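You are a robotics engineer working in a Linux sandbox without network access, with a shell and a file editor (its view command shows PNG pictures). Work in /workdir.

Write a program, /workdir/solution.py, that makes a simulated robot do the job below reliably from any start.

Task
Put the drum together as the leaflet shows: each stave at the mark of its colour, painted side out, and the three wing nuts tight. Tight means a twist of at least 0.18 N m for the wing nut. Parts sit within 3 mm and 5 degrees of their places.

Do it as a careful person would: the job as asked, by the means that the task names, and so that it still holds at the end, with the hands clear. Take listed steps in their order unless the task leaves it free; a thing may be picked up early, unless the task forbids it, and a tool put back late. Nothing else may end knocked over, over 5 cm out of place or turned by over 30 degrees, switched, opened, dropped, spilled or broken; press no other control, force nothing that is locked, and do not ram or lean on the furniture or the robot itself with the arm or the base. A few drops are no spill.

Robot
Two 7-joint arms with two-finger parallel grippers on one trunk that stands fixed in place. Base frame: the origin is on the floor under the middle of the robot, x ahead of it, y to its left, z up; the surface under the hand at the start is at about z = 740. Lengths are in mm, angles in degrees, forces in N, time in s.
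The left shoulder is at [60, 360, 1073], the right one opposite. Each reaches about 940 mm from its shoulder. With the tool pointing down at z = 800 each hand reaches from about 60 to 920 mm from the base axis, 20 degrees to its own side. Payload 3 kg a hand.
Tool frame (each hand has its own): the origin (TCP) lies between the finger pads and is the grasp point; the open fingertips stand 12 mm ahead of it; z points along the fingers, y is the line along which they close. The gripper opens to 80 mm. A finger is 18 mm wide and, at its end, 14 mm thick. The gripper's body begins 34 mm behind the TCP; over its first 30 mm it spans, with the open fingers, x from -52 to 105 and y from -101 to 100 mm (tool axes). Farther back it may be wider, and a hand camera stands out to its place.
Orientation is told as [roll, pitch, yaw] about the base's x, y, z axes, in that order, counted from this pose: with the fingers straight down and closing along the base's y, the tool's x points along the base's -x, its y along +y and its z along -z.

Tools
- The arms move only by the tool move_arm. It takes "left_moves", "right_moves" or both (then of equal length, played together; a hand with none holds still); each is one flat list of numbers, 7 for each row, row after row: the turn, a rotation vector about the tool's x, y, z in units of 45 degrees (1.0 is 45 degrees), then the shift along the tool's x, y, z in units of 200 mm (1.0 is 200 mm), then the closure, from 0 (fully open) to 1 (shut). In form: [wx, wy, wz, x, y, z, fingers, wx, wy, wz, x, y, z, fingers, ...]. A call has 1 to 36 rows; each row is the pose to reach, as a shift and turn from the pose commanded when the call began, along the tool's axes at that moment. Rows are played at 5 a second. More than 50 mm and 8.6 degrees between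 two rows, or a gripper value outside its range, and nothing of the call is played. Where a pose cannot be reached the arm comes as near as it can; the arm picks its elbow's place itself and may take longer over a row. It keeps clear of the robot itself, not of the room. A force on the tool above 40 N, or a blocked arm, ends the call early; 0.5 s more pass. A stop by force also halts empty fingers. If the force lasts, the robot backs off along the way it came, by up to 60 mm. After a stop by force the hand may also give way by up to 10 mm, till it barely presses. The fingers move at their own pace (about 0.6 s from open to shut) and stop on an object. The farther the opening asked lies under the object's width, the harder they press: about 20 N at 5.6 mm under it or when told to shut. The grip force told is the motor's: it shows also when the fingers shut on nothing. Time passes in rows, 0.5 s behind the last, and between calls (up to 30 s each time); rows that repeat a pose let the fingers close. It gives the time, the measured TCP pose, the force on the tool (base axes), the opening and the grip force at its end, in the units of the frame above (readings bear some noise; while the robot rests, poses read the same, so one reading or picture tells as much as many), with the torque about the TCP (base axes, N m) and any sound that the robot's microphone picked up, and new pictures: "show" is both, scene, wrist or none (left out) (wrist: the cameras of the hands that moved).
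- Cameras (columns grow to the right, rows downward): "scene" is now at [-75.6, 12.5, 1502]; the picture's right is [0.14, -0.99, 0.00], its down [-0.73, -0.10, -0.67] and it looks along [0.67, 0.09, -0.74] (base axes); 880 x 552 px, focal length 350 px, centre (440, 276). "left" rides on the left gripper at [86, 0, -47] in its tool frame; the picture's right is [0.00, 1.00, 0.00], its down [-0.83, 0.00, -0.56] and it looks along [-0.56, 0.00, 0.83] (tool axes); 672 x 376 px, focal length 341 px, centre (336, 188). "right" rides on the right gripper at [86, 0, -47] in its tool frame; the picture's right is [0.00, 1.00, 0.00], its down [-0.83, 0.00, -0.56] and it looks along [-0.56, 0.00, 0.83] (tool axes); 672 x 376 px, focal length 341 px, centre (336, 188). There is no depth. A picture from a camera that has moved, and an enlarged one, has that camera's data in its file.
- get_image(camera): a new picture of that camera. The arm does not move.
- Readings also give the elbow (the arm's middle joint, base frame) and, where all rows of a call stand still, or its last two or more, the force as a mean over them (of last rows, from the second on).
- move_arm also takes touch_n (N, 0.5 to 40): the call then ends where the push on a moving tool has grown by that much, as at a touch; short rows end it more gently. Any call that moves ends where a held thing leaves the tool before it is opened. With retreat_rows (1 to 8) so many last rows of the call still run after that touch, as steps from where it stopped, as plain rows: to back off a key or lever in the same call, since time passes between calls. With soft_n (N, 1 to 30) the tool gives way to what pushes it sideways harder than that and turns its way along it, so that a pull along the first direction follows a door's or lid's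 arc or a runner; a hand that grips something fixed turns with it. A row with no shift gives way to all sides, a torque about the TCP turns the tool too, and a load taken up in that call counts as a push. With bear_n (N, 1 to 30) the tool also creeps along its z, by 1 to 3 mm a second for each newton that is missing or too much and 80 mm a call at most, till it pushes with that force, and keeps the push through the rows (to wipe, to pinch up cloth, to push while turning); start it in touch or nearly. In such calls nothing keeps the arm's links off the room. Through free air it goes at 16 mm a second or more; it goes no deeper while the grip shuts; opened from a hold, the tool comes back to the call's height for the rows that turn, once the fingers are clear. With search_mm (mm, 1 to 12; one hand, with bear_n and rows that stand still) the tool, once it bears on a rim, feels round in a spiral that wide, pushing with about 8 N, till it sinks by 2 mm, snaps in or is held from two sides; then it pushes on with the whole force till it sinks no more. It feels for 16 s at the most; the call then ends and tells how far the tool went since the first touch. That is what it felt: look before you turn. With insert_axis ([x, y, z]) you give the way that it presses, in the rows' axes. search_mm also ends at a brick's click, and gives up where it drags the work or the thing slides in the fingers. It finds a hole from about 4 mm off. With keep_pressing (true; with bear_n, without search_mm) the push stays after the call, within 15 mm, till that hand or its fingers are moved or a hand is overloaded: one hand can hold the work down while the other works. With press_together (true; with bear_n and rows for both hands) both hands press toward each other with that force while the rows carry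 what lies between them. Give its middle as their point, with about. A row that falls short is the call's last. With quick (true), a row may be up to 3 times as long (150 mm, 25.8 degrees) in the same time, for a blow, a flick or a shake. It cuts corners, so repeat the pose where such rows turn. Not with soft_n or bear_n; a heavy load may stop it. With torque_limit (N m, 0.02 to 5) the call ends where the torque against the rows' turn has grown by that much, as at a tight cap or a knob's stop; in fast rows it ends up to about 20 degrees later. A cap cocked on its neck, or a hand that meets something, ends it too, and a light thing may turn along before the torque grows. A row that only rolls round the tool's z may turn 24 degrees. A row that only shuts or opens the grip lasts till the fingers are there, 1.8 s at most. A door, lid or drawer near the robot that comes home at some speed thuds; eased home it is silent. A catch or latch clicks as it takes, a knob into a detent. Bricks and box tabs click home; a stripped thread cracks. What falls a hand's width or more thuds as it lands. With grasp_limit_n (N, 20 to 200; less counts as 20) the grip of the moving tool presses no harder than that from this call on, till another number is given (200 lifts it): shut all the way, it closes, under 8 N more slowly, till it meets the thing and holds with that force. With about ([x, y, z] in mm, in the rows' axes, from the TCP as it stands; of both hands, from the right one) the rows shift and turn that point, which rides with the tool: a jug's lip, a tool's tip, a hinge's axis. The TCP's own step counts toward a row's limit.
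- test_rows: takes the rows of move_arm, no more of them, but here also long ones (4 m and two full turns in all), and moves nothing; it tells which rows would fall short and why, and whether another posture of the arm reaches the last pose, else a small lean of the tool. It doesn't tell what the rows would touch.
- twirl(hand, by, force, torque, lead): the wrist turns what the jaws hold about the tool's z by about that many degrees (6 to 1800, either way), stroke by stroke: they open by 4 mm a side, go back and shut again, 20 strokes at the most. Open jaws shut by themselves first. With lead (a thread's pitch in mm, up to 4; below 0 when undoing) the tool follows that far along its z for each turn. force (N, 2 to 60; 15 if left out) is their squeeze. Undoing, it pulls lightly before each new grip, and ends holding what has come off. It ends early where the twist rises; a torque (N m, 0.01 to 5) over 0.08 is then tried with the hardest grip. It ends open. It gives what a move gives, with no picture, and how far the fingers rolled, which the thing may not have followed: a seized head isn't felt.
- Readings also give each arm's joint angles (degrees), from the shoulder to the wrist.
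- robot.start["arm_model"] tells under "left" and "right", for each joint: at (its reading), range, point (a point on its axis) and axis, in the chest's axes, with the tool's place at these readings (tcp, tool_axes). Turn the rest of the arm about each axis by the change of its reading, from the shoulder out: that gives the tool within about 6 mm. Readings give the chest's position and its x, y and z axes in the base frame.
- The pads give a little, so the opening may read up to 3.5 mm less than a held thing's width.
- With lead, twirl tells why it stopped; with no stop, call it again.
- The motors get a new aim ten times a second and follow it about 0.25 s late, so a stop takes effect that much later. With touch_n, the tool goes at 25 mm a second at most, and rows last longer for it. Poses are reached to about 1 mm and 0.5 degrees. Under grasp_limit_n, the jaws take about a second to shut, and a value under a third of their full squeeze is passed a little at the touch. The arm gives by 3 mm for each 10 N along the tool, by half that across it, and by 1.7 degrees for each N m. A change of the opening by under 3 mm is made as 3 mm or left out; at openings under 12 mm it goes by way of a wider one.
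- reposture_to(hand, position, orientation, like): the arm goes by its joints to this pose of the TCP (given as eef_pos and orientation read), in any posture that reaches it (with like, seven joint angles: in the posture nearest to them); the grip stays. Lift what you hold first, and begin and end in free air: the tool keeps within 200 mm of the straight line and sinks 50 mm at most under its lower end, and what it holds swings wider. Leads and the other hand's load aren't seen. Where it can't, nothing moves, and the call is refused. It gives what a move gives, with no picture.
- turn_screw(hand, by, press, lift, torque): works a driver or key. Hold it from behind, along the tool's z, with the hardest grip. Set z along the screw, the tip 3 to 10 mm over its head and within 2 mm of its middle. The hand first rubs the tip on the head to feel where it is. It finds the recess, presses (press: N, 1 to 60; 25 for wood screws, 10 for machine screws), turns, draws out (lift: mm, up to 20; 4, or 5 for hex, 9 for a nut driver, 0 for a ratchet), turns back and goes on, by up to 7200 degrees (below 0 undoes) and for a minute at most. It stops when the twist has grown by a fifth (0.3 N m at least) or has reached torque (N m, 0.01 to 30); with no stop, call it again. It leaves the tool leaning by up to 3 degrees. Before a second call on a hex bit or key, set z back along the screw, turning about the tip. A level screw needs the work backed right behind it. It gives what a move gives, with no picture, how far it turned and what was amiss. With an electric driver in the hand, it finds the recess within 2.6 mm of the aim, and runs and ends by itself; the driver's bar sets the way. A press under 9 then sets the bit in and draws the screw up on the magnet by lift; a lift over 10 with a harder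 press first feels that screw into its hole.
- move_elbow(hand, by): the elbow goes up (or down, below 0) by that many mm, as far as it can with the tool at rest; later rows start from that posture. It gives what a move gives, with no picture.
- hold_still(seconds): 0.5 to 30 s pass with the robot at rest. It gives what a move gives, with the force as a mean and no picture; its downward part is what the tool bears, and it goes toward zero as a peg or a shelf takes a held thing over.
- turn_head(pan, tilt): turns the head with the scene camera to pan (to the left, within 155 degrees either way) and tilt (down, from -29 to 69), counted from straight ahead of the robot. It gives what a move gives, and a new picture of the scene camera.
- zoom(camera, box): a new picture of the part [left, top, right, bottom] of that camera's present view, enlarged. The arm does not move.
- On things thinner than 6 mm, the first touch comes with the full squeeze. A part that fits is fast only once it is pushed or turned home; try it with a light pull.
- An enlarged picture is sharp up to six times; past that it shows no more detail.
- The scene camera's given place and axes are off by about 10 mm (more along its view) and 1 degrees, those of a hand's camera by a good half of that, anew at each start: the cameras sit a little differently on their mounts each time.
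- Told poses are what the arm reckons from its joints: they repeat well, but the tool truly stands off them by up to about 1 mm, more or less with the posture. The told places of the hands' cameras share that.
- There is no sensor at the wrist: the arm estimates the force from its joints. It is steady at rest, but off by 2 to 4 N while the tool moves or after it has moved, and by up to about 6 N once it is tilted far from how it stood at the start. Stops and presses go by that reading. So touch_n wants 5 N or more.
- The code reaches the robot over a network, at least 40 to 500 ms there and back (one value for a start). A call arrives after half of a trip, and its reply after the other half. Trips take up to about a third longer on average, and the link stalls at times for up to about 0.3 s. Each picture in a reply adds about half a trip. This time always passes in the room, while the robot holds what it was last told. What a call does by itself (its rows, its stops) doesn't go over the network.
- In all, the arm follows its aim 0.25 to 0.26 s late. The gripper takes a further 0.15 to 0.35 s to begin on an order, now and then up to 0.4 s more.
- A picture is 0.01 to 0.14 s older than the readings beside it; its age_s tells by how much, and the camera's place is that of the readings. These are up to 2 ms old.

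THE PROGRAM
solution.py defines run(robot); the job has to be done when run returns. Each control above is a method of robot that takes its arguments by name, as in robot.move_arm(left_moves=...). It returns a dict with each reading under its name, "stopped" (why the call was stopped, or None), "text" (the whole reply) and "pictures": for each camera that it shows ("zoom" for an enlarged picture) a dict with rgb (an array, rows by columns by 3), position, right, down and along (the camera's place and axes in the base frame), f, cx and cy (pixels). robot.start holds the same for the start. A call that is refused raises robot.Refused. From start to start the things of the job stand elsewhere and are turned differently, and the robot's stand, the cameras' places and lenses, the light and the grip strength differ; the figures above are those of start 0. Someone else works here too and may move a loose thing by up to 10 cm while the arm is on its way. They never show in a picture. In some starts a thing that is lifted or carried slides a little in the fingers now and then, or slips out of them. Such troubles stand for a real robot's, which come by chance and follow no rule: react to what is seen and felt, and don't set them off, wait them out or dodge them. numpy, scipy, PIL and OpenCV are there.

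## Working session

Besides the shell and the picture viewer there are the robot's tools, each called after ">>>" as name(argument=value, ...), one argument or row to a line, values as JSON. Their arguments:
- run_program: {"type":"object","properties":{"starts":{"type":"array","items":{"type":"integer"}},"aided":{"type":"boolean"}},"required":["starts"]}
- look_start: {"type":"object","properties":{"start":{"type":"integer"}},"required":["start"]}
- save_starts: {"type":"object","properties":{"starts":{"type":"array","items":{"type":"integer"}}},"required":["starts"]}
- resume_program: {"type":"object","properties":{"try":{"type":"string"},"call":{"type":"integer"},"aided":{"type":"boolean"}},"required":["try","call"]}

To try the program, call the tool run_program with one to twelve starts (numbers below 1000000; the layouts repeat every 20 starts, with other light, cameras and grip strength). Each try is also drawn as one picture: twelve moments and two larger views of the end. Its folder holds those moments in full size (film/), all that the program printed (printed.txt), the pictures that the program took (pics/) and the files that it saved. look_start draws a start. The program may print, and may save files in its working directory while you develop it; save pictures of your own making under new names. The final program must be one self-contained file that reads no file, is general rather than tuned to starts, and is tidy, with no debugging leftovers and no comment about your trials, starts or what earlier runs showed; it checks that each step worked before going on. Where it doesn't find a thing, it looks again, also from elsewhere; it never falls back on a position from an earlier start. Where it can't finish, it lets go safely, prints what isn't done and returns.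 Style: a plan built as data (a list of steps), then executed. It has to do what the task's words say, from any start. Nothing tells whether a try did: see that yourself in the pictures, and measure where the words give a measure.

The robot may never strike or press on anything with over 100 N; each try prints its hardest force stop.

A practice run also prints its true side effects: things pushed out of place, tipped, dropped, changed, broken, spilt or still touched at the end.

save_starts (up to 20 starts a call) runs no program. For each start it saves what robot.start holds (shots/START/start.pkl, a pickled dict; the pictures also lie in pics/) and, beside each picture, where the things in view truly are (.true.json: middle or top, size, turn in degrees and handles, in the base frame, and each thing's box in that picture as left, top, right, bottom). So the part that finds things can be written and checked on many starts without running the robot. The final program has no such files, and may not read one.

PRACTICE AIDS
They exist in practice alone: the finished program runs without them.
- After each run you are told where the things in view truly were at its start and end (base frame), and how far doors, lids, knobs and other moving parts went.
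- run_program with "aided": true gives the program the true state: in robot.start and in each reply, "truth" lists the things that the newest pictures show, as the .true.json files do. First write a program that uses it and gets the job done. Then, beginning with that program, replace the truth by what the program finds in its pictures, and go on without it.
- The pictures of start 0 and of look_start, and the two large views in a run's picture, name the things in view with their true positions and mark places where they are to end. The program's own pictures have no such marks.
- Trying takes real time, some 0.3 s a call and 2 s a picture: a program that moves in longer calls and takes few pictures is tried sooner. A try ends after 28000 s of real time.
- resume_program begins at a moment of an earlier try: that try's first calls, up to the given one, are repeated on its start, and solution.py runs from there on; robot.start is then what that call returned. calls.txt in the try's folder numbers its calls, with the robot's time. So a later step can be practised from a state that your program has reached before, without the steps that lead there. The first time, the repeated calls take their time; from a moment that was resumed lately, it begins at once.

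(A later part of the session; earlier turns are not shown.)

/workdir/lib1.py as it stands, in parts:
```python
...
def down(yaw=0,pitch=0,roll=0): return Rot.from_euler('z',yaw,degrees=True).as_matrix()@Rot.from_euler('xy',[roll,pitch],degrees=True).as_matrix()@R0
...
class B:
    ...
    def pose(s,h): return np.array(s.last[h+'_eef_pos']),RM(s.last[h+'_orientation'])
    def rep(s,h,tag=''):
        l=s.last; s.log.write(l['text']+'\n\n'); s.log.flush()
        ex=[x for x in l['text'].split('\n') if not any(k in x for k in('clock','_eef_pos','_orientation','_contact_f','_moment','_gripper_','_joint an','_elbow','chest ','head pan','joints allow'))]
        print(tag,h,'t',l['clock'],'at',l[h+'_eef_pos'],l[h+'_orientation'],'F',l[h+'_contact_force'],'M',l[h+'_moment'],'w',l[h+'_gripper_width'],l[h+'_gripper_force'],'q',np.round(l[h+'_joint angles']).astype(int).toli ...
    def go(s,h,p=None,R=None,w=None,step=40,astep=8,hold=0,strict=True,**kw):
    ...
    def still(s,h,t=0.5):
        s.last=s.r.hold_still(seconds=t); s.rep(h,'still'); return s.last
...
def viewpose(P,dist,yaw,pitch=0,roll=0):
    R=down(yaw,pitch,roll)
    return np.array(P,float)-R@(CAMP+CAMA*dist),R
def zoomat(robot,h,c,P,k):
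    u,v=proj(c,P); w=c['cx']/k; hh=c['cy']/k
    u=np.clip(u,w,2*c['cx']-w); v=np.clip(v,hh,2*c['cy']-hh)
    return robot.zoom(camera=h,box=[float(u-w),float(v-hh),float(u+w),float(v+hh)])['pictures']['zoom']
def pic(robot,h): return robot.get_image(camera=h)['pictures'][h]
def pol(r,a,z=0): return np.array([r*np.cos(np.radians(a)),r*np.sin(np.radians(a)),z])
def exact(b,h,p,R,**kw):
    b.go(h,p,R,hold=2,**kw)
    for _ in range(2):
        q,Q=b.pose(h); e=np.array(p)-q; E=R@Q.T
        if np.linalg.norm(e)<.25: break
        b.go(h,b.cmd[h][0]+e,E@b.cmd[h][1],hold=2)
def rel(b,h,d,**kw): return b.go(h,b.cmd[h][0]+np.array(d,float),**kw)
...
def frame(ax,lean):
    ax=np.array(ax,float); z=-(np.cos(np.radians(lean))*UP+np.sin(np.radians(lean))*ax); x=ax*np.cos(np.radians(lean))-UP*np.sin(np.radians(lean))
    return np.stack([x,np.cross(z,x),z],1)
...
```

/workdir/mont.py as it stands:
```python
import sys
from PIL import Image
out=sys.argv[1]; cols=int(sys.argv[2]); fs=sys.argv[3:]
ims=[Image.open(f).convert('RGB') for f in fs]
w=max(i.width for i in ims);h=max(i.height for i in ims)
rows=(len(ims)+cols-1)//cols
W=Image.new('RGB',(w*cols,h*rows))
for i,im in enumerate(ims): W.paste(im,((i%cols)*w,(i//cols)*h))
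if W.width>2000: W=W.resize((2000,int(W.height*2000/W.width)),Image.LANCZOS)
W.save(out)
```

View /workdir/v/a.png

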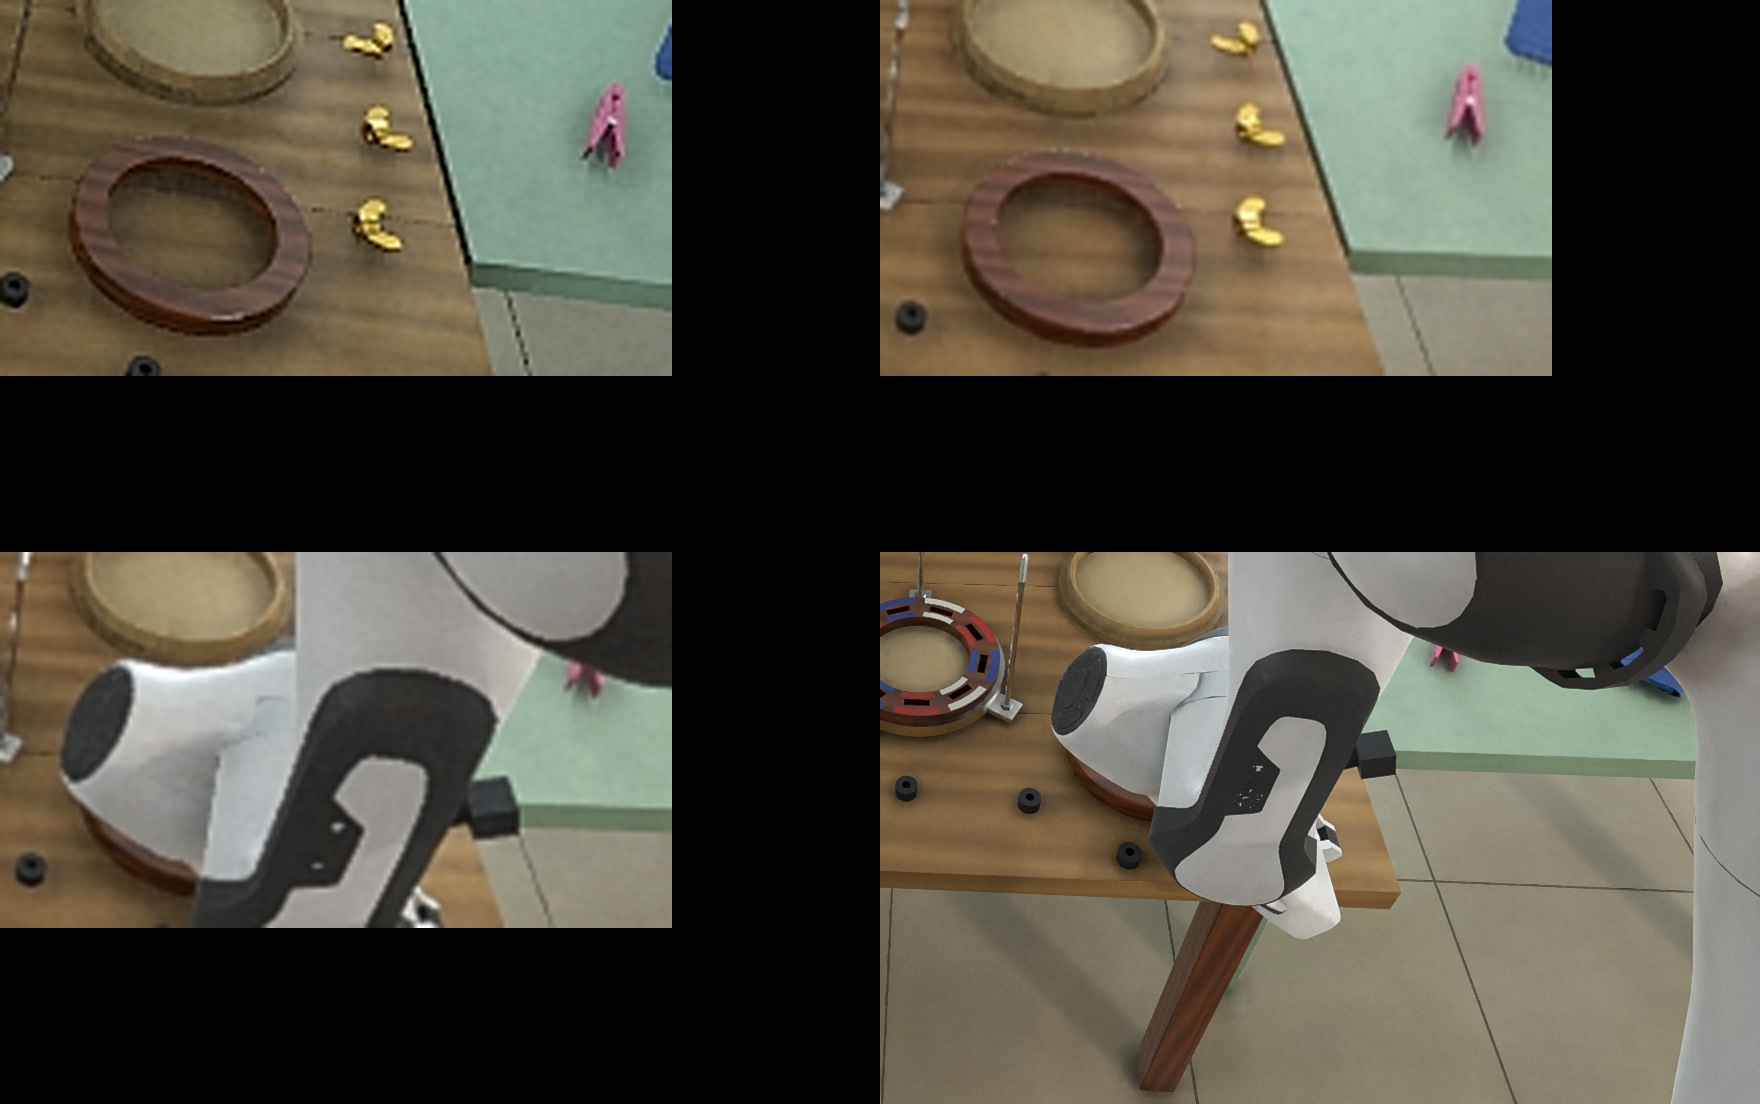

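```bash
cd /workdir; cat lib1.py > solution.py; cat >> solution.py <<'E'
def run(robot):
    b=B(robot); h='right'
    b.go('left',[400,550,1100])
    ax=np.array([0.156,-0.988,0]); N=np.array([561.5,-328.1,748.5]); W=N+17.5*ax
    R=frame(ax,22); p=W-R[:,2]*6.5
    b.go(h,p+[0,0,150],R,w=54); b.go(h,p+[0,0,30],R); pic(robot,h)
    rel(b,h,[0,0,-30],step=8,hold=2)
    b.go(h,w=0,hold=4)
    if b.last['right_gripper_width']<30: return
    rel(b,h,[0,0,120],step=20)
    R2=frame(pol(1,-90),-52)
    S=np.array([425,-330,740.])
    b.go(h,S+[0,0,130],R2); b.go(h,S+[0,0,35],R2,step=20)
    rel(b,h,[0,0,-22],step=2,touch_n=6); pic(robot,h)
    b.go(h,w=56,hold=4); pic(robot,h)
    rel(b,h,[0,0,80],step=20); pic(robot,h)
    for y in (0,90):
        p,R=viewpose(S,130,y); b.go(h,p+[0,0,60],R); b.go(h,p,R,hold=2); c=pic(robot,h); zoomat(robot,h,c,S+[0,0,10],3)
E
```

```text
(no output)
```

>>> run_program(
  starts=[20,40],
  aided=true,
)

```text
start 20: the program ran to its end; ended at 43 s after 23 calls; force stops 0; side effects: none; picture: runs/018_start20/film.png
truly, at the start (base frame, mm): drum base middle [644.0, 5.0, 840.0], turned -90.0 degrees; red stave middle [709.0, 332.0, 814.0], turned -89.0 degrees; white stave middle [757.0, 255.0, 814.0], turned -89.0 degrees; blue stave middle [805.0, 179.0, 814.0], turned -89.0 degrees; red stave middle [759.0, 177.0, 814.0], turned -89.0 degrees; white stave middle [801.0, 335.0, 814.0], turned -89.0 degrees; blue stave middle [711.0, 254.0, 814.0], turned -89.0 degrees; red stave middle [803.0, 257.0, 814.0], turned -89.0 degrees; white stave middle [713.0, 176.0, 814.0], turned -89.0 degrees; blue stave middle [755.0, 333.0, 814.0], turned -89.0 degrees; bearing ring middle [538.0, -213.0, 750.0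], turned -95.0 degrees; drum head middle [754.0, -229.0, 751.0], turned -95.0 degrees; tension hoop middle [544.0, 267.0, 748.0], turned -60.0 degrees; buffer middle [421.0, -178.0, 746.0], turned -21.0 degrees; buffer middle [482.0, 12.0, 746.0], turned -109.0 degrees; buffer middle [474.0, -97.0, 746.0], turned 31.0 degrees
truly, at the end (base frame, mm): drum base middle [644.0, 5.0, 840.0], turned -90.0 degrees; red stave middle [709.0, 332.0, 814.0], turned -89.0 degrees; white stave middle [757.0, 255.0, 814.0], turned -89.0 degrees; blue stave middle [805.0, 179.0, 814.0], turned -89.0 degrees; red stave middle [759.0, 177.0, 814.0], turned -89.0 degrees; white stave middle [801.0, 335.0, 814.0], turned -89.0 degrees; blue stave middle [711.0, 254.0, 814.0], turned -89.0 degrees; red stave middle [803.0, 257.0, 814.0], turned -89.0 degrees; white stave middle [713.0, 176.0, 814.0], turned -89.0 degrees; blue stave middle [755.0, 333.0, 814.0], turned -89.0 degrees; bearing ring middle [538.0, -213.0, 750.0], turned -95.0 degrees; drum head middle [754.0, -229.0, 751.0], turned -95.0 degrees; tension hoop middle [544.0, 267.0, 748.0], turned -60.0 degrees; buffer middle [421.0, -178.0, 746.0], turned -21.0 degrees; buffer middle [482.0, 12.0, 746.0], turned -109.0 degrees; buffer middle [474.0, -97.0, 746.0], turned 31.0 degrees
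-21.9, 98.8] F [-0.4, -0.6, 0.2] M [0.1, 0.05, 0.02] w 54.0 0.0 q [-10, 31, 8, 128, 36, 30, -135] ['left_mean force: [-0.18, -2.12, 0.86]', 'right_mean force: [-0.56, -0.7, 0.1]']
[ 564.6 -347.8  754.5] right t 13.7 at [564.2, -348.5, 755.0] [0.0, -21.9, 98.8] F [-0.6, -0.6, 0.2] M [0.08, 0.03, 0.02] w 39.2 25.2 q [-10, 31, 8, 128, 36, 30, -135] ['left_mean force: [-0.2, -2.09, 0.88]', 'right_mean force: [-0.59, -0.58, 0.25]']
[ 564.6 -347.8  874.5] right t 15.8 at [563.9, -348.2, 874.7] [0.0, -21.8, 98.8] F [0.9, -0.4, -1.2] M [0.16, 0.1, -0.14] w 39.2 24.9 q [-9, 14, 6, 132, 30, 43, -126] []
[ 425. -330.  870.] right t 18.8 at [424.6, -330.8, 870.7] [0.1, 52.0, 90.2] F [1.1, -0.1, 0.9] M [-0.01, 0.04, 0.12] w 39.2 25.0 q [20, 7, 4, 148, -54, 65, -25] []
[ 425. -330.  775.] right t 20.7 at [424.4, -330.2, 775.5] [0.2, 51.8, 90.3] F [-0.1, 0.8, 2.9] M [-0.03, -0.03, 0.28] w 39.2 25.0 q [22, 24, 0, 143, -60, 58, -14] []
[ 425. -330.  753.] right t 23.2 at [424.0, -330.1, 763.8] [0.3, 51.9, 90.4] F [-0.2, 1.1, 1.8] M [-0.14, -0.09, 0.37] w 39.2 25.5 q [22, 26, 0, 142, -60, 57, -13] ["stopped in row 7 (right hand): the force on the tool changed by as much as was asked; the commanded pose now lies on the row's line, as far along as the tool got"]
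[ 424.  -330.1  763.8] right t 26.2 at [424.1, -330.1, 763.8] [0.3, 51.9, 90.4] F [-0.3, 0.9, 1.8] M [-0.14, -0.11, 0.37] w 56.2 0.1 q [22, 26, 0, 142, -60, 57, -13] ['left_mean force: [-0.85, -1.54, -1.02]', 'right_mean force: [-0.29, 0.92, 1.82]']
[ 424.  -330.1  843.8] right t 28.6 at [424.3, -329.9, 843.8] [0.4, 51.8, 90.5] F [0.3, -0.3, 1.1] M [-0.16, 0.01, 0.05] w 56.2 0.0 q [22, 12, 2, 147, -55, 62, -22] []
[ 438.  -330.   860.6] right t 32.9 at [438.7, -329.9, 861.1] [0.1, -0.5, -0.6] F [0.6, 1.1, 1.5] M [-0.2, -0.06, -0.03] w 56.2 0.1 q [12, -2, -8, 160, -1, 22, 6] []
[ 438.  -330.   800.6] right t 34.7 at [437.8, -330.0, 800.7] [-0.1, -0.2, -0.3] F [0.7, -1.2, 0.0] M [0.1, 0.07, 0.05] w 56.2 0.1 q [12, 10, -6, 159, 5, 11, 1] ['left_mean force: [-1.2, -0.98, -1.11]', 'right_mean force: [0.53, -0.76, -0.14]']
[ 425.  -317.   860.6] right t 39.4 at [425.9, -317.2, 860.9] [-0.2, 0.1, 89.9] F [0.1, 1.2, -0.2] M [-0.19, 0.07, -0.18] w 56.2 0.1 q [6, -4, 1, 162, 0, 22, -83] []
[ 425.  -317.   800.6] right t 41.1 at [425.4, -317.0, 800.5] [-0.1, 0.1, 89.8] F [0.5, -0.8, 0.9] M [0.1, -0.05, 0.07] w 56.2 0.0 q [6, 9, 0, 161, -1, 10, -82] ['left_mean force: [0.0, -1.2, -0.53]', 'right_mean force: [1.06, -0.65, 0.44]']

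start 40: the program ran to its end; ended at 31 s after 23 calls; force stops 0; side effects: none; picture: runs/018_start40/film.png
truly, at the start (base frame, mm): drum base middle [644.0, 5.0, 840.0], turned -90.0 degrees; red stave middle [709.0, 332.0, 814.0], turned -89.0 degrees; white stave middle [757.0, 255.0, 814.0], turned -89.0 degrees; blue stave middle [805.0, 178.0, 814.0], turned -89.0 degrees; red stave middle [759.0, 177.0, 814.0], turned -89.0 degrees; white stave middle [801.0, 334.0, 814.0], turned -89.0 degrees; blue stave middle [711.0, 254.0, 814.0], turned -89.0 degrees; red stave middle [803.0, 256.0, 814.0], turned -89.0 degrees; white stave middle [713.0, 176.0, 814.0], turned -89.0 degrees; blue stave middle [755.0, 333.0, 814.0], turned -89.0 degrees; bearing ring middle [538.0, -213.0, 750.0], turned -95.0 degrees; drum head middle [754.0, -229.0, 751.0], turned -95.0 degrees; tension hoop middle [544.0, 266.0, 748.0], turned -60.0 degrees; buffer middle [421.0, -178.0, 746.0], turned -21.0 degrees; buffer middle [482.0, 12.0, 746.0], turned -109.0 degrees; buffer middle [473.0, -97.0, 746.0], turned 31.0 degrees
truly, at the end (base frame, mm): drum base middle [644.0, 5.0, 840.0], turned -90.0 degrees; red stave middle [709.0, 332.0, 814.0], turned -89.0 degrees; white stave middle [757.0, 255.0, 814.0], turned -89.0 degrees; blue stave middle [805.0, 178.0, 814.0], turned -89.0 degrees; red stave middle [759.0, 177.0, 814.0], turned -89.0 degrees; white stave middle [801.0, 334.0, 814.0], turned -89.0 degrees; blue stave middle [711.0, 254.0, 814.0], turned -89.0 degrees; red stave middle [803.0, 256.0, 814.0], turned -89.0 degrees; white stave middle [713.0, 176.0, 814.0], turned -89.0 degrees; blue stave middle [755.0, 333.0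, 814.0], turned -89.0 degrees; bearing ring middle [538.0, -213.0, 750.0], turned -95.0 degrees; drum head middle [754.0, -229.0, 751.0], turned -95.0 degrees; tension hoop middle [544.0, 266.0, 748.0], turned -60.0 degrees; buffer middle [421.0, -178.0, 746.0], turned -21.0 degrees; buffer middle [482.0, 12.0, 746.0], turned -109.0 degrees; buffer middle [473.0, -97.0, 746.0], turned 31.0 degrees
 1.5, 2.0] M [-0.1, 0.08, 0.0] w 54.0 0.1 q [2, 32, -4, 127, 46, 34, -141] ['left_mean force: [-0.84, -0.08, -0.05]', 'right_mean force: [0.3, 1.28, 2.0]']
[ 564.6 -347.8  754.5] right t 10.6 at [564.3, -348.0, 754.8] [0.0, -22.2, 99.0] F [1.0, 1.7, 0.4] M [-0.17, 0.16, 0.07] w 39.0 33.0 q [2, 32, -4, 127, 46, 34, -141] ['left_mean force: [-0.92, -0.21, 0.07]', 'right_mean force: [0.77, 1.72, 1.01]']
[ 564.6 -347.8  874.5] right t 12.4 at [564.0, -347.8, 874.5] [0.0, -22.2, 99.0] F [1.4, 0.8, -1.1] M [0.09, 0.21, -0.07] w 39.0 32.7 q [4, 14, -8, 132, 35, 45, -130] []
[ 425. -330.  870.] right t 15.0 at [425.2, -330.7, 870.1] [-0.3, 52.1, 89.7] F [-0.8, 0.9, -1.6] M [-0.21, -0.34, 0.08] w 39.0 32.1 q [34, 8, -10, 148, -52, 64, -25] []
[ 425. -330.  775.] right t 16.5 at [424.9, -330.2, 775.3] [0.0, 52.0, 90.1] F [-1.5, 0.4, -1.5] M [-0.16, -0.37, -0.02] w 39.0 33.2 q [36, 25, -13, 143, -55, 53, -17] []
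[ 425. -330.  753.] right t 18.7 at [425.7, -330.1, 762.6] [0.0, 51.9, 90.1] F [-1.8, 1.7, 0.9] M [0.07, -0.42, 0.09] w 39.0 33.1 q [36, 27, -13, 142, -56, 52, -16] ["stopped in row 8 (right hand): the force on the tool changed by as much as was asked; the commanded pose now lies on the row's line, as far along as the tool got"]
[ 425.7 -330.1  762.6] right t 20.6 at [425.7, -330.1, 762.6] [0.0, 51.9, 90.0] F [-1.9, 1.4, 0.5] M [0.08, -0.41, 0.09] w 56.1 0.1 q [36, 27, -13, 142, -56, 52, -16] ['left_mean force: [-0.54, -0.64, -0.01]', 'right_mean force: [-1.96, 1.47, 0.56]']
[ 425.7 -330.1  842.6] right t 22.1 at [424.3, -330.3, 842.3] [0.1, 51.8, 90.1] F [-3.0, -0.7, -1.1] M [-0.07, -0.37, 0.13] w 56.1 0.0 q [36, 12, -12, 147, -53, 60, -23] []
[ 438.  -330.   860.6] right t 25.3 at [437.3, -330.0, 860.7] [0.0, 0.0, -0.2] F [-0.3, 2.0, -0.6] M [-0.23, 0.02, -0.16] w 56.1 0.1 q [26, -3, -22, 160, -2, 22, 6] []
[ 438.  -330.   800.6] right t 26.7 at [436.5, -330.4, 800.1] [-0.1, 0.0, -0.1] F [0.9, 0.7, 1.0] M [-0.05, -0.05, 0.18] w 56.1 0.1 q [24, 11, -16, 159, 14, 11, -6] ['left_mean force: [-0.66, -0.33, -1.02]', 'right_mean force: [1.0, 0.55, 0.94]']
[ 425.  -317.   860.6] right t 29.9 at [424.5, -317.7, 860.3] [0.0, -0.1, 90.1] F [0.9, 0.8, -2.1] M [-0.07, -0.01, -0.02] w 56.1 0.0 q [19, -4, -13, 162, -2, 22, -82] []
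[ 425.  -317.   800.6] right t 31.2 at [424.2, -317.2, 800.4] [0.1, -0.1, 89.9] F [0.2, 1.1, 0.3] M [-0.03, -0.09, -0.2] w 56.1 0.1 q [18, 9, -9, 161, 10, 10, -90] ['left_mean force: [0.12, 0.36, -1.26]', 'right_mean force: [0.3, 1.17, 0.16]']
```

```bash
cd /workdir; python mont.py v/a.png 3 $(ls runs/018_start20/pics/*_{right,zoom}.png runs/018_start40/pics/*_{right,zoom}.png | grep -v 000_)
```

```text
(no output)
```

View /workdir/v/a.png

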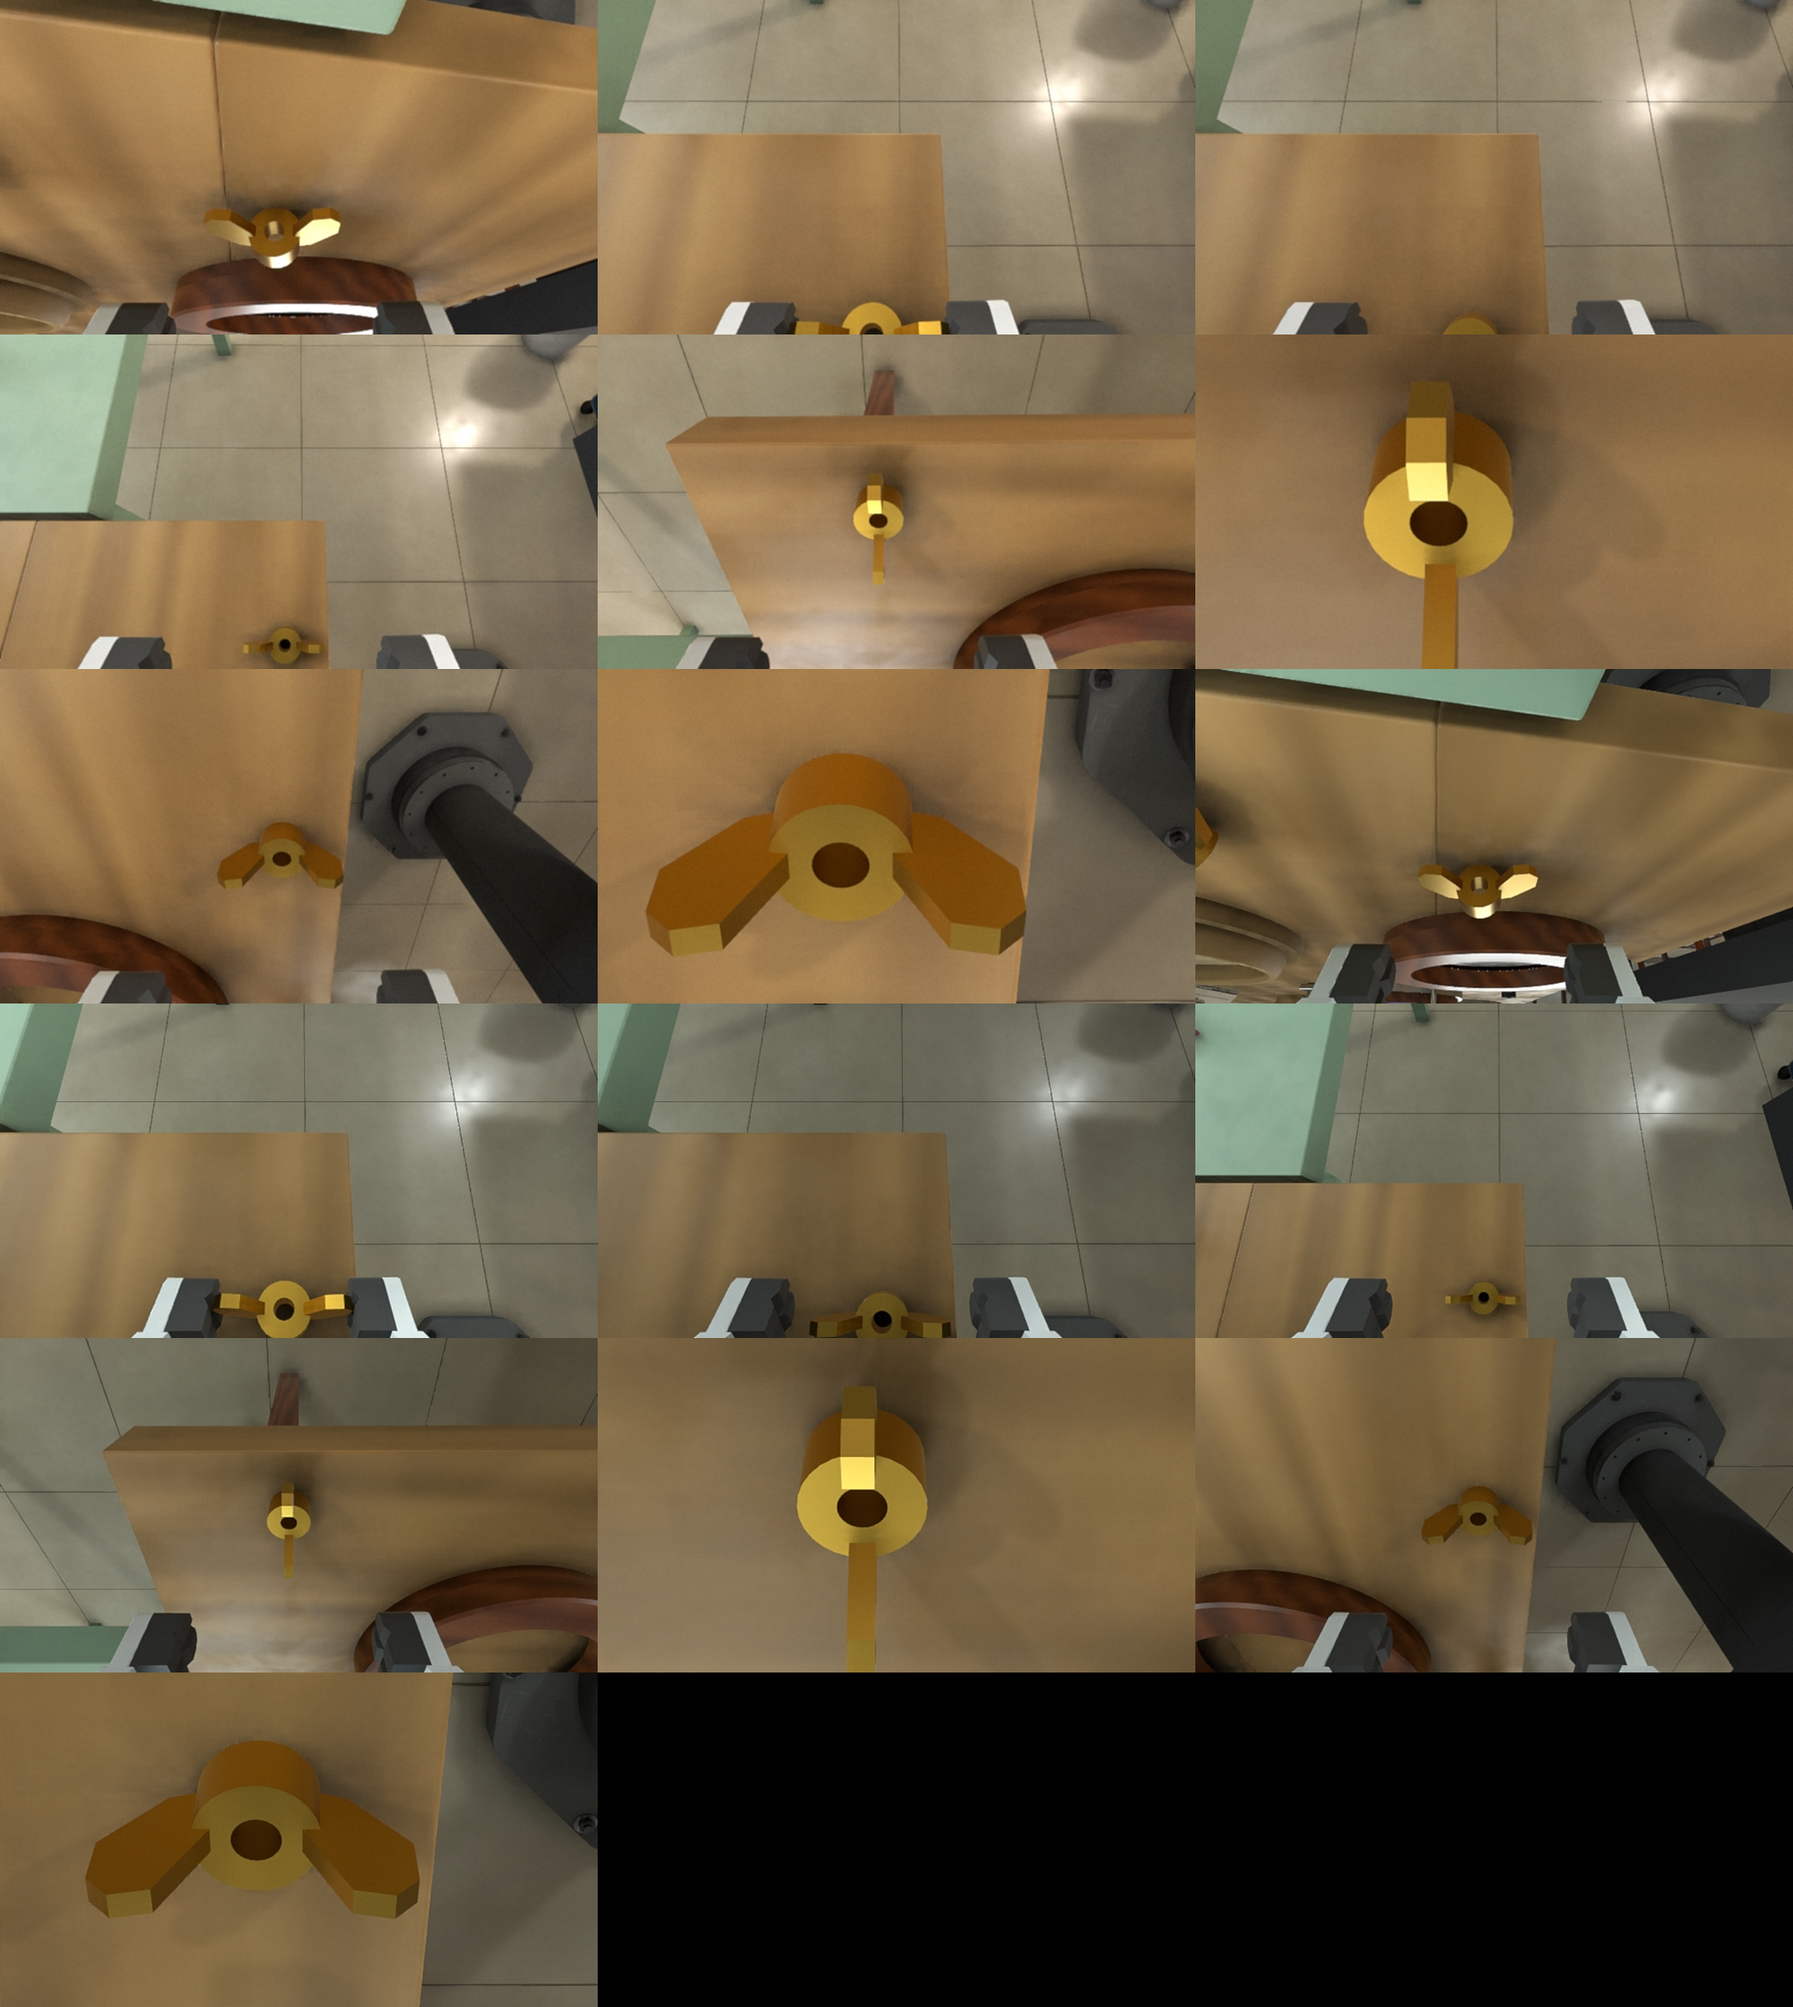

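```bash
cd /workdir; cat lib1.py > solution.py; cat >> solution.py <<'E'
def run(robot):
    b=B(robot); h='right'
    p=np.array([425.7,-330.4,762]); R=down(90)
    b.go(h,p+[0,0,40],R,w=54); b.go(h,p,R,step=8,hold=1); b.go(h,w=0,hold=4); pic(robot,h)
    rel(b,h,[0,0,240]); D=np.array([579.9,-79.7,962]); R=down(170)
    b.go(h,D+[0,0,30],R); exact(b,h,D+[0,0,4],R); c=pic(robot,h); robot.zoom(camera=h,box=[224,250,448,376])
    c=pic(robot,'scene'); zoomat(robot,'scene',c,D-[0,0,20],12)
    rel(b,h,[0,0,-12],step=1,touch_n=6); b.still(h); pic(robot,h); zoomat(robot,'scene',c,D-[0,0,20],12)
    for k in range(3):
        b.go(h,R=down(170-60*(k+1)),astep=12,bear_n=5)
    pic(robot,h); zoomat(robot,'scene',c,D-[0,0,20],12)
    b.go(h,w=54,hold=3);  pic(robot,h); zoomat(robot,'scene',c,D-[0,0,20],12)
E
```

```text
(no output)
```

>>> resume_program(
  try="runs/018_start40",
  call=23,
)

```text
start 40: the program ran to its end; ended at 56 s after 25 calls; force stops 0; side effects: none; picture: runs/019_start40/film.png
truly, at the start (base frame, mm): drum base middle [644.0, 5.0, 840.0], turned -90.0 degrees; red stave middle [709.0, 332.0, 814.0], turned -89.0 degrees; white stave middle [757.0, 255.0, 814.0], turned -89.0 degrees; blue stave middle [805.0, 178.0, 814.0], turned -89.0 degrees; red stave middle [759.0, 177.0, 814.0], turned -89.0 degrees; white stave middle [801.0, 334.0, 814.0], turned -89.0 degrees; blue stave middle [711.0, 254.0, 814.0], turned -89.0 degrees; red stave middle [803.0, 256.0, 814.0], turned -89.0 degrees; white stave middle [713.0, 176.0, 814.0], turned -89.0 degrees; blue stave middle [755.0, 333.0, 814.0], turned -89.0 degrees; bearing ring middle [538.0, -213.0, 750.0], turned -95.0 degrees; drum head middle [754.0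, -229.0, 751.0], turned -95.0 degrees; tension hoop middle [544.0, 266.0, 748.0], turned -60.0 degrees; buffer middle [421.0, -178.0, 746.0], turned -21.0 degrees; buffer middle [482.0, 12.0, 746.0], turned -109.0 degrees; buffer middle [473.0, -97.0, 746.0], turned 31.0 degrees
truly, at the end (base frame, mm): drum base middle [643.0, 5.0, 840.0], turned -90.0 degrees; red stave middle [709.0, 332.0, 814.0], turned -89.0 degrees; white stave middle [757.0, 255.0, 814.0], turned -89.0 degrees; blue stave middle [805.0, 178.0, 814.0], turned -89.0 degrees; red stave middle [759.0, 177.0, 814.0], turned -89.0 degrees; white stave middle [801.0, 334.0, 814.0], turned -89.0 degrees; blue stave middle [711.0, 254.0, 814.0], turned -89.0 degrees; red stave middle [803.0, 256.0, 814.0], turned -89.0 degrees; white stave middle [713.0, 176.0, 814.0], turned -89.0 degrees; blue stave middle [755.0, 333.0, 814.0], turned -89.0 degrees; bearing ring middle [538.0, -213.0, 750.0], turned -95.0 degrees; drum head middle [754.0, -229.0, 751.0], turned -95.0 degrees; tension hoop middle [544.0, 266.0, 748.0], turned -60.0 degrees; buffer middle [421.0, -178.0, 746.0], turned -21.0 degrees; buffer middle [482.0, 12.0, 746.0], turned -109.0 degrees; buffer middle [473.0, -97.0, 746.0], turned 31.0 degrees
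8, -4, 158, 17, 4, -97] ['left_mean force: [-0.76, -0.74, -0.98]', 'right_mean force: [0.23, 1.67, 1.08]']
[ 425.7 -330.4 1002. ] right t 38.3 at [425.0, -330.1, 1002.3] [0.1, 0.3, 89.9] F [1.3, 1.4, -1.0] M [0.05, -0.09, -0.1] w 39.0 33.1 q [21, -28, -17, 157, -10, 51, -77] []
[579.9 -79.7 992. ] right t 41.1 at [579.8, -78.9, 991.6] [0.0, 0.2, 170.0] F [-0.8, 1.7, -0.5] M [-0.23, -0.22, -0.05] w 39.0 32.7 q [38, 12, -10, 115, 3, 53, -143] []
[579.9 -79.7 966. ] right t 42.3 at [580.0, -79.3, 965.7] [0.1, 0.2, 170.0] F [-0.3, -0.6, 0.5] M [0.09, 0.02, -0.08] w 39.0 32.1 q [38, 14, -10, 116, 3, 49, -144] ['left_mean force: [-0.15, -0.04, -0.9]', 'right_mean force: [0.2, 0.01, 0.58]']
[579.8 -80.1 966.3] right t 43.4 at [580.0, -79.4, 965.7] [0.1, 0.2, 170.0] F [-0.3, -0.6, 0.6] M [0.08, 0.02, -0.08] w 39.0 33.2 q [38, 14, -10, 116, 3, 49, -144] ['left_mean force: [-0.07, -0.02, -0.81]', 'right_mean force: [-0.24, -0.63, 0.58]']
[579.7 -80.4 966.6] right t 44.6 at [580.1, -79.4, 965.7] [0.2, -0.3, 170.0] F [-1.3, -1.3, 0.3] M [0.15, -0.16, -0.23] w 39.0 33.1 q [38, 14, -10, 116, 3, 50, -144] ['left_mean force: [-0.05, -0.02, -0.83]', 'right_mean force: [-1.33, -1.36, 0.2]']
[579.7 -80.4 954.6] right t 47.3 at [579.9, -79.9, 960.8] [0.2, -0.3, 170.0] F [0.9, 1.4, -0.3] M [-0.16, -0.04, -0.13] w 39.0 33.0 q [38, 15, -10, 116, 3, 50, -144] ["stopped in row 8 (right hand): the force on the tool changed by as much as was asked; the commanded pose now lies on the row's line, as far along as the tool got"]
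still right t 48.3 at [579.5, -80.1, 961.2] [0.2, -0.2, 169.9] F [3.9, 1.5, 0.6] M [-0.23, 0.14, -0.09] w 39.0 32.8 q [38, 15, -10, 116, 3, 49, -144] ['left_mean force: [0.0, -0.02, -0.84]', 'right_mean force: [2.86, 1.55, 0.23]']
[579.9 -79.9 960.8] right t 50.3 at [579.3, -81.2, 958.9] [0.1, -0.2, 109.9] F [-0.3, -2.9, 2.7] M [0.02, 0.14, -0.12] w 39.0 33.2 q [42, 15, -15, 117, 5, 49, -85] []
[579.3 -81.2 958.9] right t 52.0 at [579.4, -80.7, 959.1] [0.0, -0.1, 49.7] F [-2.7, -2.6, 4.1] M [-0.02, 0.05, -0.02] w 39.0 32.6 q [48, 16, -20, 117, 7, 49, -26] []
[579.4 -80.7 959.1] right t 53.5 at [579.1, -80.8, 958.4] [-0.1, -0.2, -9.9] F [-2.0, -2.5, 3.6] M [-0.17, 0.04, -0.03] w 39.0 32.5 q [54, 16, -26, 117, 9, 49, 32] []
[579.1 -80.8 958.4] right t 55.9 at [579.0, -81.1, 958.2] [0.0, -0.2, -10.0] F [1.4, 0.6, 0.4] M [-0.06, 0.13, -0.08] w 54.0 0.0 q [54, 16, -26, 117, 9, 49, 32] ['left_mean force: [-0.06, -0.02, -0.54]', 'right_mean force: [1.28, 0.39, 0.38]']
```

```bash
cd /workdir; python mont.py v/a.png 3 $(ls runs/019_start40/pics/*_{right,zoom}.png | tail -9)
```

```text
(no output)
```

View /workdir/v/a.png

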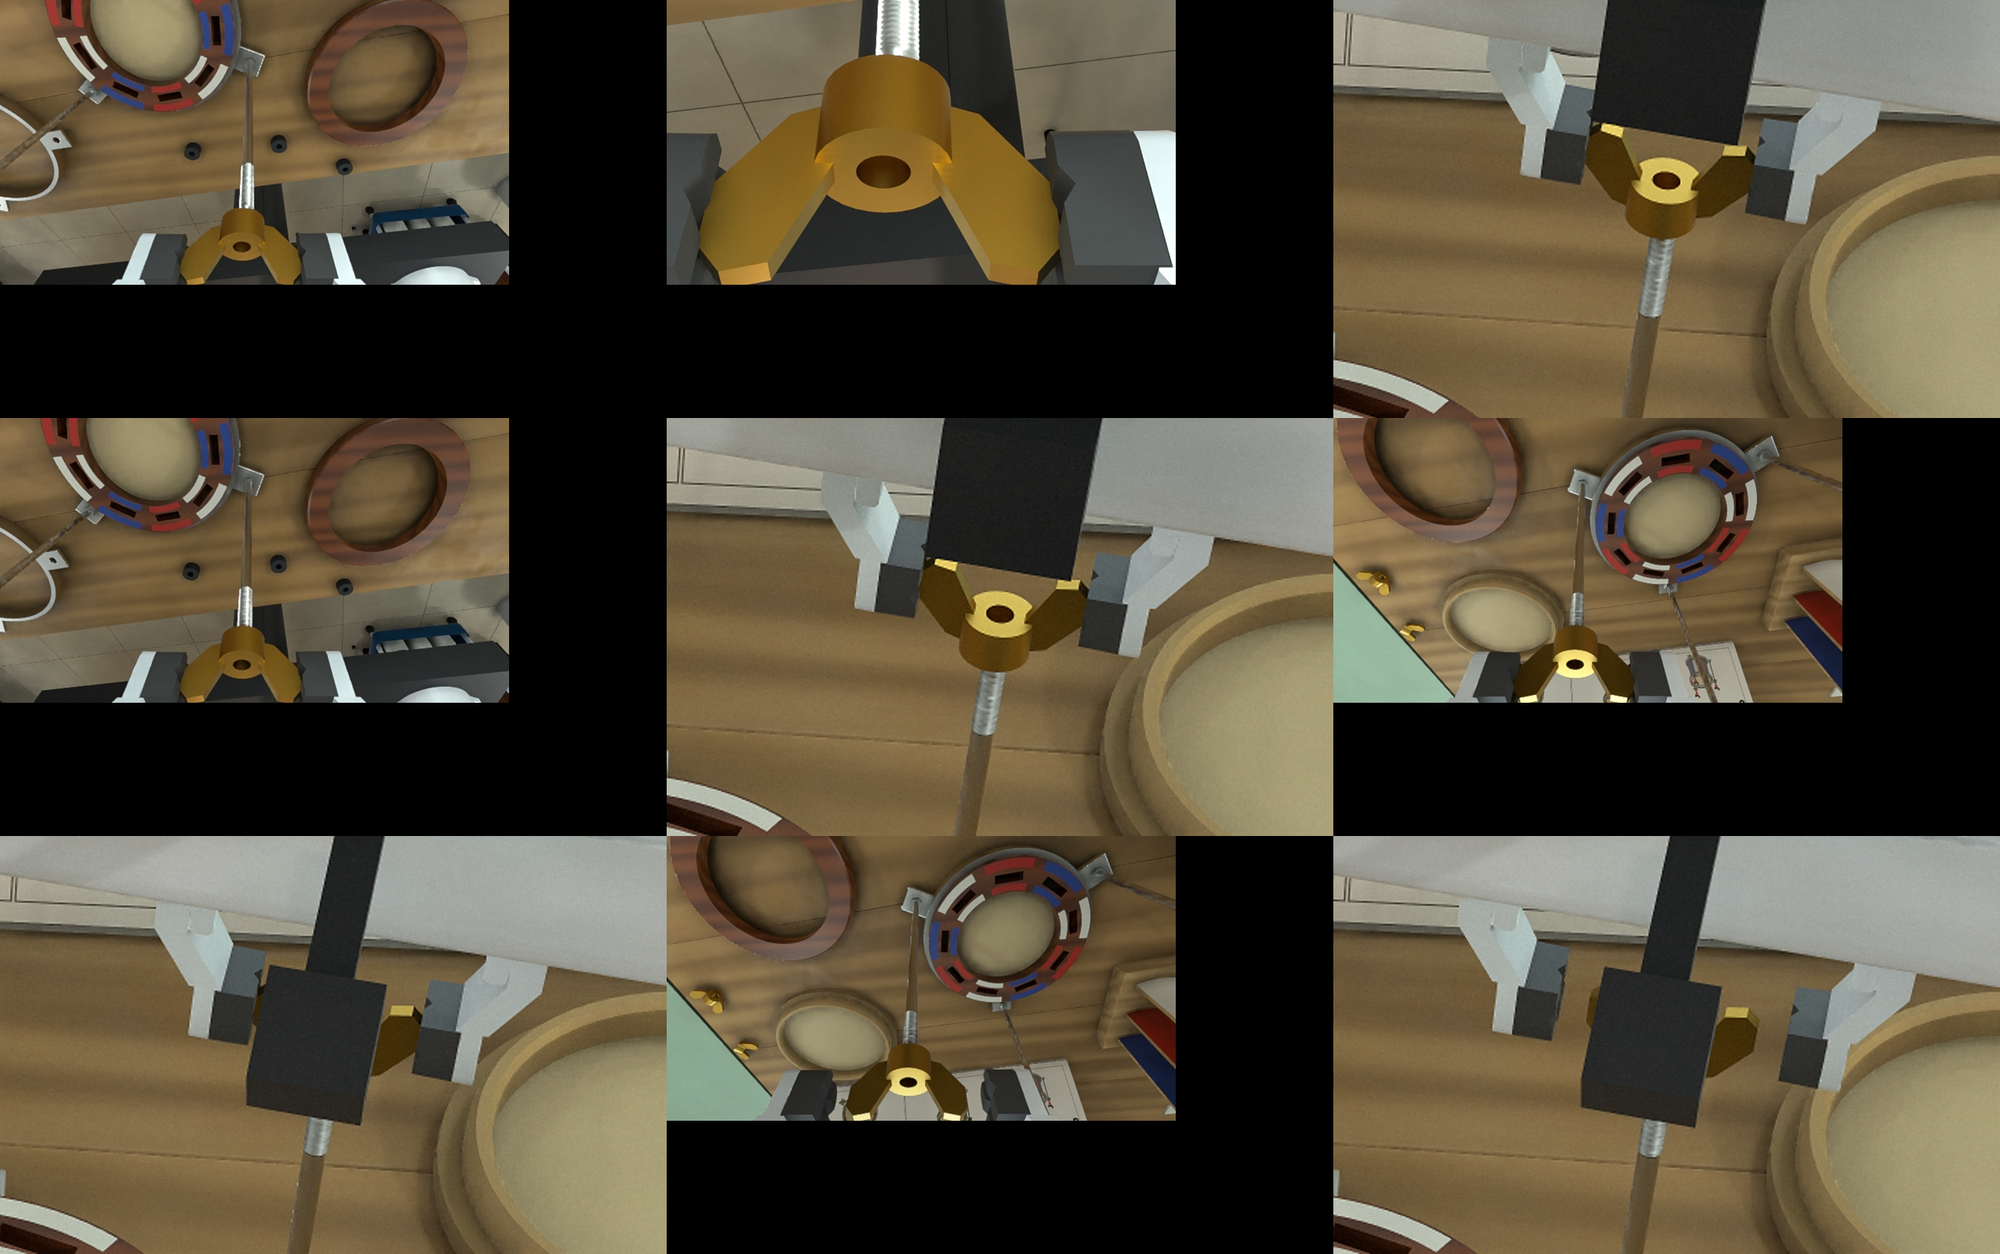

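```bash
cd /workdir; tail -1 runs/019_start40/calls.txt; cat lib1.py > solution.py; cat >> solution.py <<'E'
def run(robot):
    b=B(robot); h='right'
    b.go(h,R=down(170),astep=22,hold=1)
    c=pic(robot,'scene'); D=np.array([579.9,-79.7,942])
    zoomat(robot,'scene',c,D,14)
    for k in range(3):
        r=robot.twirl(hand=h,by=720,force=15,lead=1,torque=0.3); b.last=r; b.cmd[h]=b.pose(h); b.rep(h,'twirl')
        zoomat(robot,'scene',c,D,14)
E
```

```text
48 56.1 s zoom
```

>>> resume_program(
  try="runs/019_start40",
  call=48,
)

```text
start 40: the program ran to its end; ended at 208 s after 9 calls; force stops 0; side effects: none; picture: runs/020_start40/film.png
truly, at the start (base frame, mm): drum base middle [644.0, 5.0, 840.0], turned -90.0 degrees; red stave middle [709.0, 332.0, 814.0], turned -89.0 degrees; white stave middle [757.0, 255.0, 814.0], turned -89.0 degrees; blue stave middle [805.0, 178.0, 814.0], turned -89.0 degrees; red stave middle [759.0, 177.0, 814.0], turned -89.0 degrees; white stave middle [801.0, 334.0, 814.0], turned -89.0 degrees; blue stave middle [711.0, 254.0, 814.0], turned -89.0 degrees; red stave middle [803.0, 256.0, 814.0], turned -89.0 degrees; white stave middle [713.0, 176.0, 814.0], turned -89.0 degrees; blue stave middle [755.0, 333.0, 814.0], turned -89.0 degrees; bearing ring middle [538.0, -213.0, 750.0], turned -95.0 degrees; drum head middle [754.0, -229.0, 751.0], turned -95.0 degrees; tension hoop middle [544.0, 266.0, 748.0], turned -60.0 degrees; buffer middle [421.0, -178.0, 746.0], turned -21.0 degrees; buffer middle [482.0, 12.0, 746.0], turned -109.0 degrees; buffer middle [473.0, -97.0, 746.0], turned 31.0 degrees
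truly, at the end (base frame, mm): drum base middle [645.0, -7.0, 840.0], turned -96.0 degrees; red stave middle [709.0, 332.0, 814.0], turned -89.0 degrees; white stave middle [757.0, 255.0, 814.0], turned -89.0 degrees; blue stave middle [805.0, 178.0, 814.0], turned -89.0 degrees; red stave middle [759.0, 177.0, 814.0], turned -89.0 degrees; white stave middle [801.0, 334.0, 814.0], turned -89.0 degrees; blue stave middle [711.0, 254.0, 814.0], turned -89.0 degrees; red stave middle [803.0, 256.0, 814.0], turned -89.0 degrees; white stave middle [713.0, 176.0, 814.0], turned -89.0 degrees; blue stave middle [755.0, 333.0, 814.0], turned -89.0 degrees; bearing ring middle [538.0, -213.0, 750.0], turned -95.0 degrees; drum head middle [754.0, -229.0, 751.0], turned -95.0 degrees; tension hoop middle [544.0, 266.0, 748.0], turned -60.0 degrees; buffer middle [421.0, -178.0, 746.0], turned -21.0 degrees; buffer middle [482.0, 12.0, 746.0], turned -109.0 degrees; buffer middle [473.0, -97.0, 746.0], turned 31.0 degrees
[579.2 -80.8 958.3] right t 58.7 at [579.1, -79.9, 956.9] [0.0, 0.3, 170.3] F [0.0, 0.2, 0.7] M [0.02, 0.1, 0.0] w 54.0 0.1 q [32, 15, -3, 117, 1, 48, -142] []
twirl right t 102.7 at [576.7, -85.1, 954.4] [-0.4, -0.2, -10.0] F [1.2, 2.2, 1.5] M [-0.11, -0.01, -0.06] w 60.3 0.1 q [32, 14, -4, 118, 1, 48, 38] ['left_mean force: [-0.05, -0.6, 0.41]', 'right_mean force: [1.0, 2.02, 1.3]', 'fingers rolled: 720.0', 'strokes: 5']
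twirl right t 156.2 at [574.1, -85.6, 952.3] [0.3, 0.2, -9.9] F [-0.4, 0.5, 2.0] M [0.15, -0.02, -0.22] w 60.3 0.1 q [23, 14, 5, 119, -1, 47, 39] ['left_mean force: [0.08, -0.54, -0.44]', 'right_mean force: [-0.36, 0.42, 1.95]', 'fingers rolled: 720.0', 'strokes: 5']
twirl right t 208.0 at [573.9, -85.9, 951.9] [0.4, 0.3, -10.4] F [-0.4, -0.1, -0.4] M [0.03, -0.1, 0.0] w 59.7 0.0 q [21, 14, 7, 119, -2, 47, 40] ['left_mean force: [-0.27, -0.09, 0.56]', 'right_mean force: [-0.57, 0.12, -0.51]', 'fingers rolled: 552.0', 'strokes: 5', 'stopped: the twist at the wrist rose to the torque asked for']
```

```bash
cd /workdir; python mont.py v/a.png 4 $(ls runs/020_start40/pics/*_zoom.png | tail -4)
```

```text
(no output)
```

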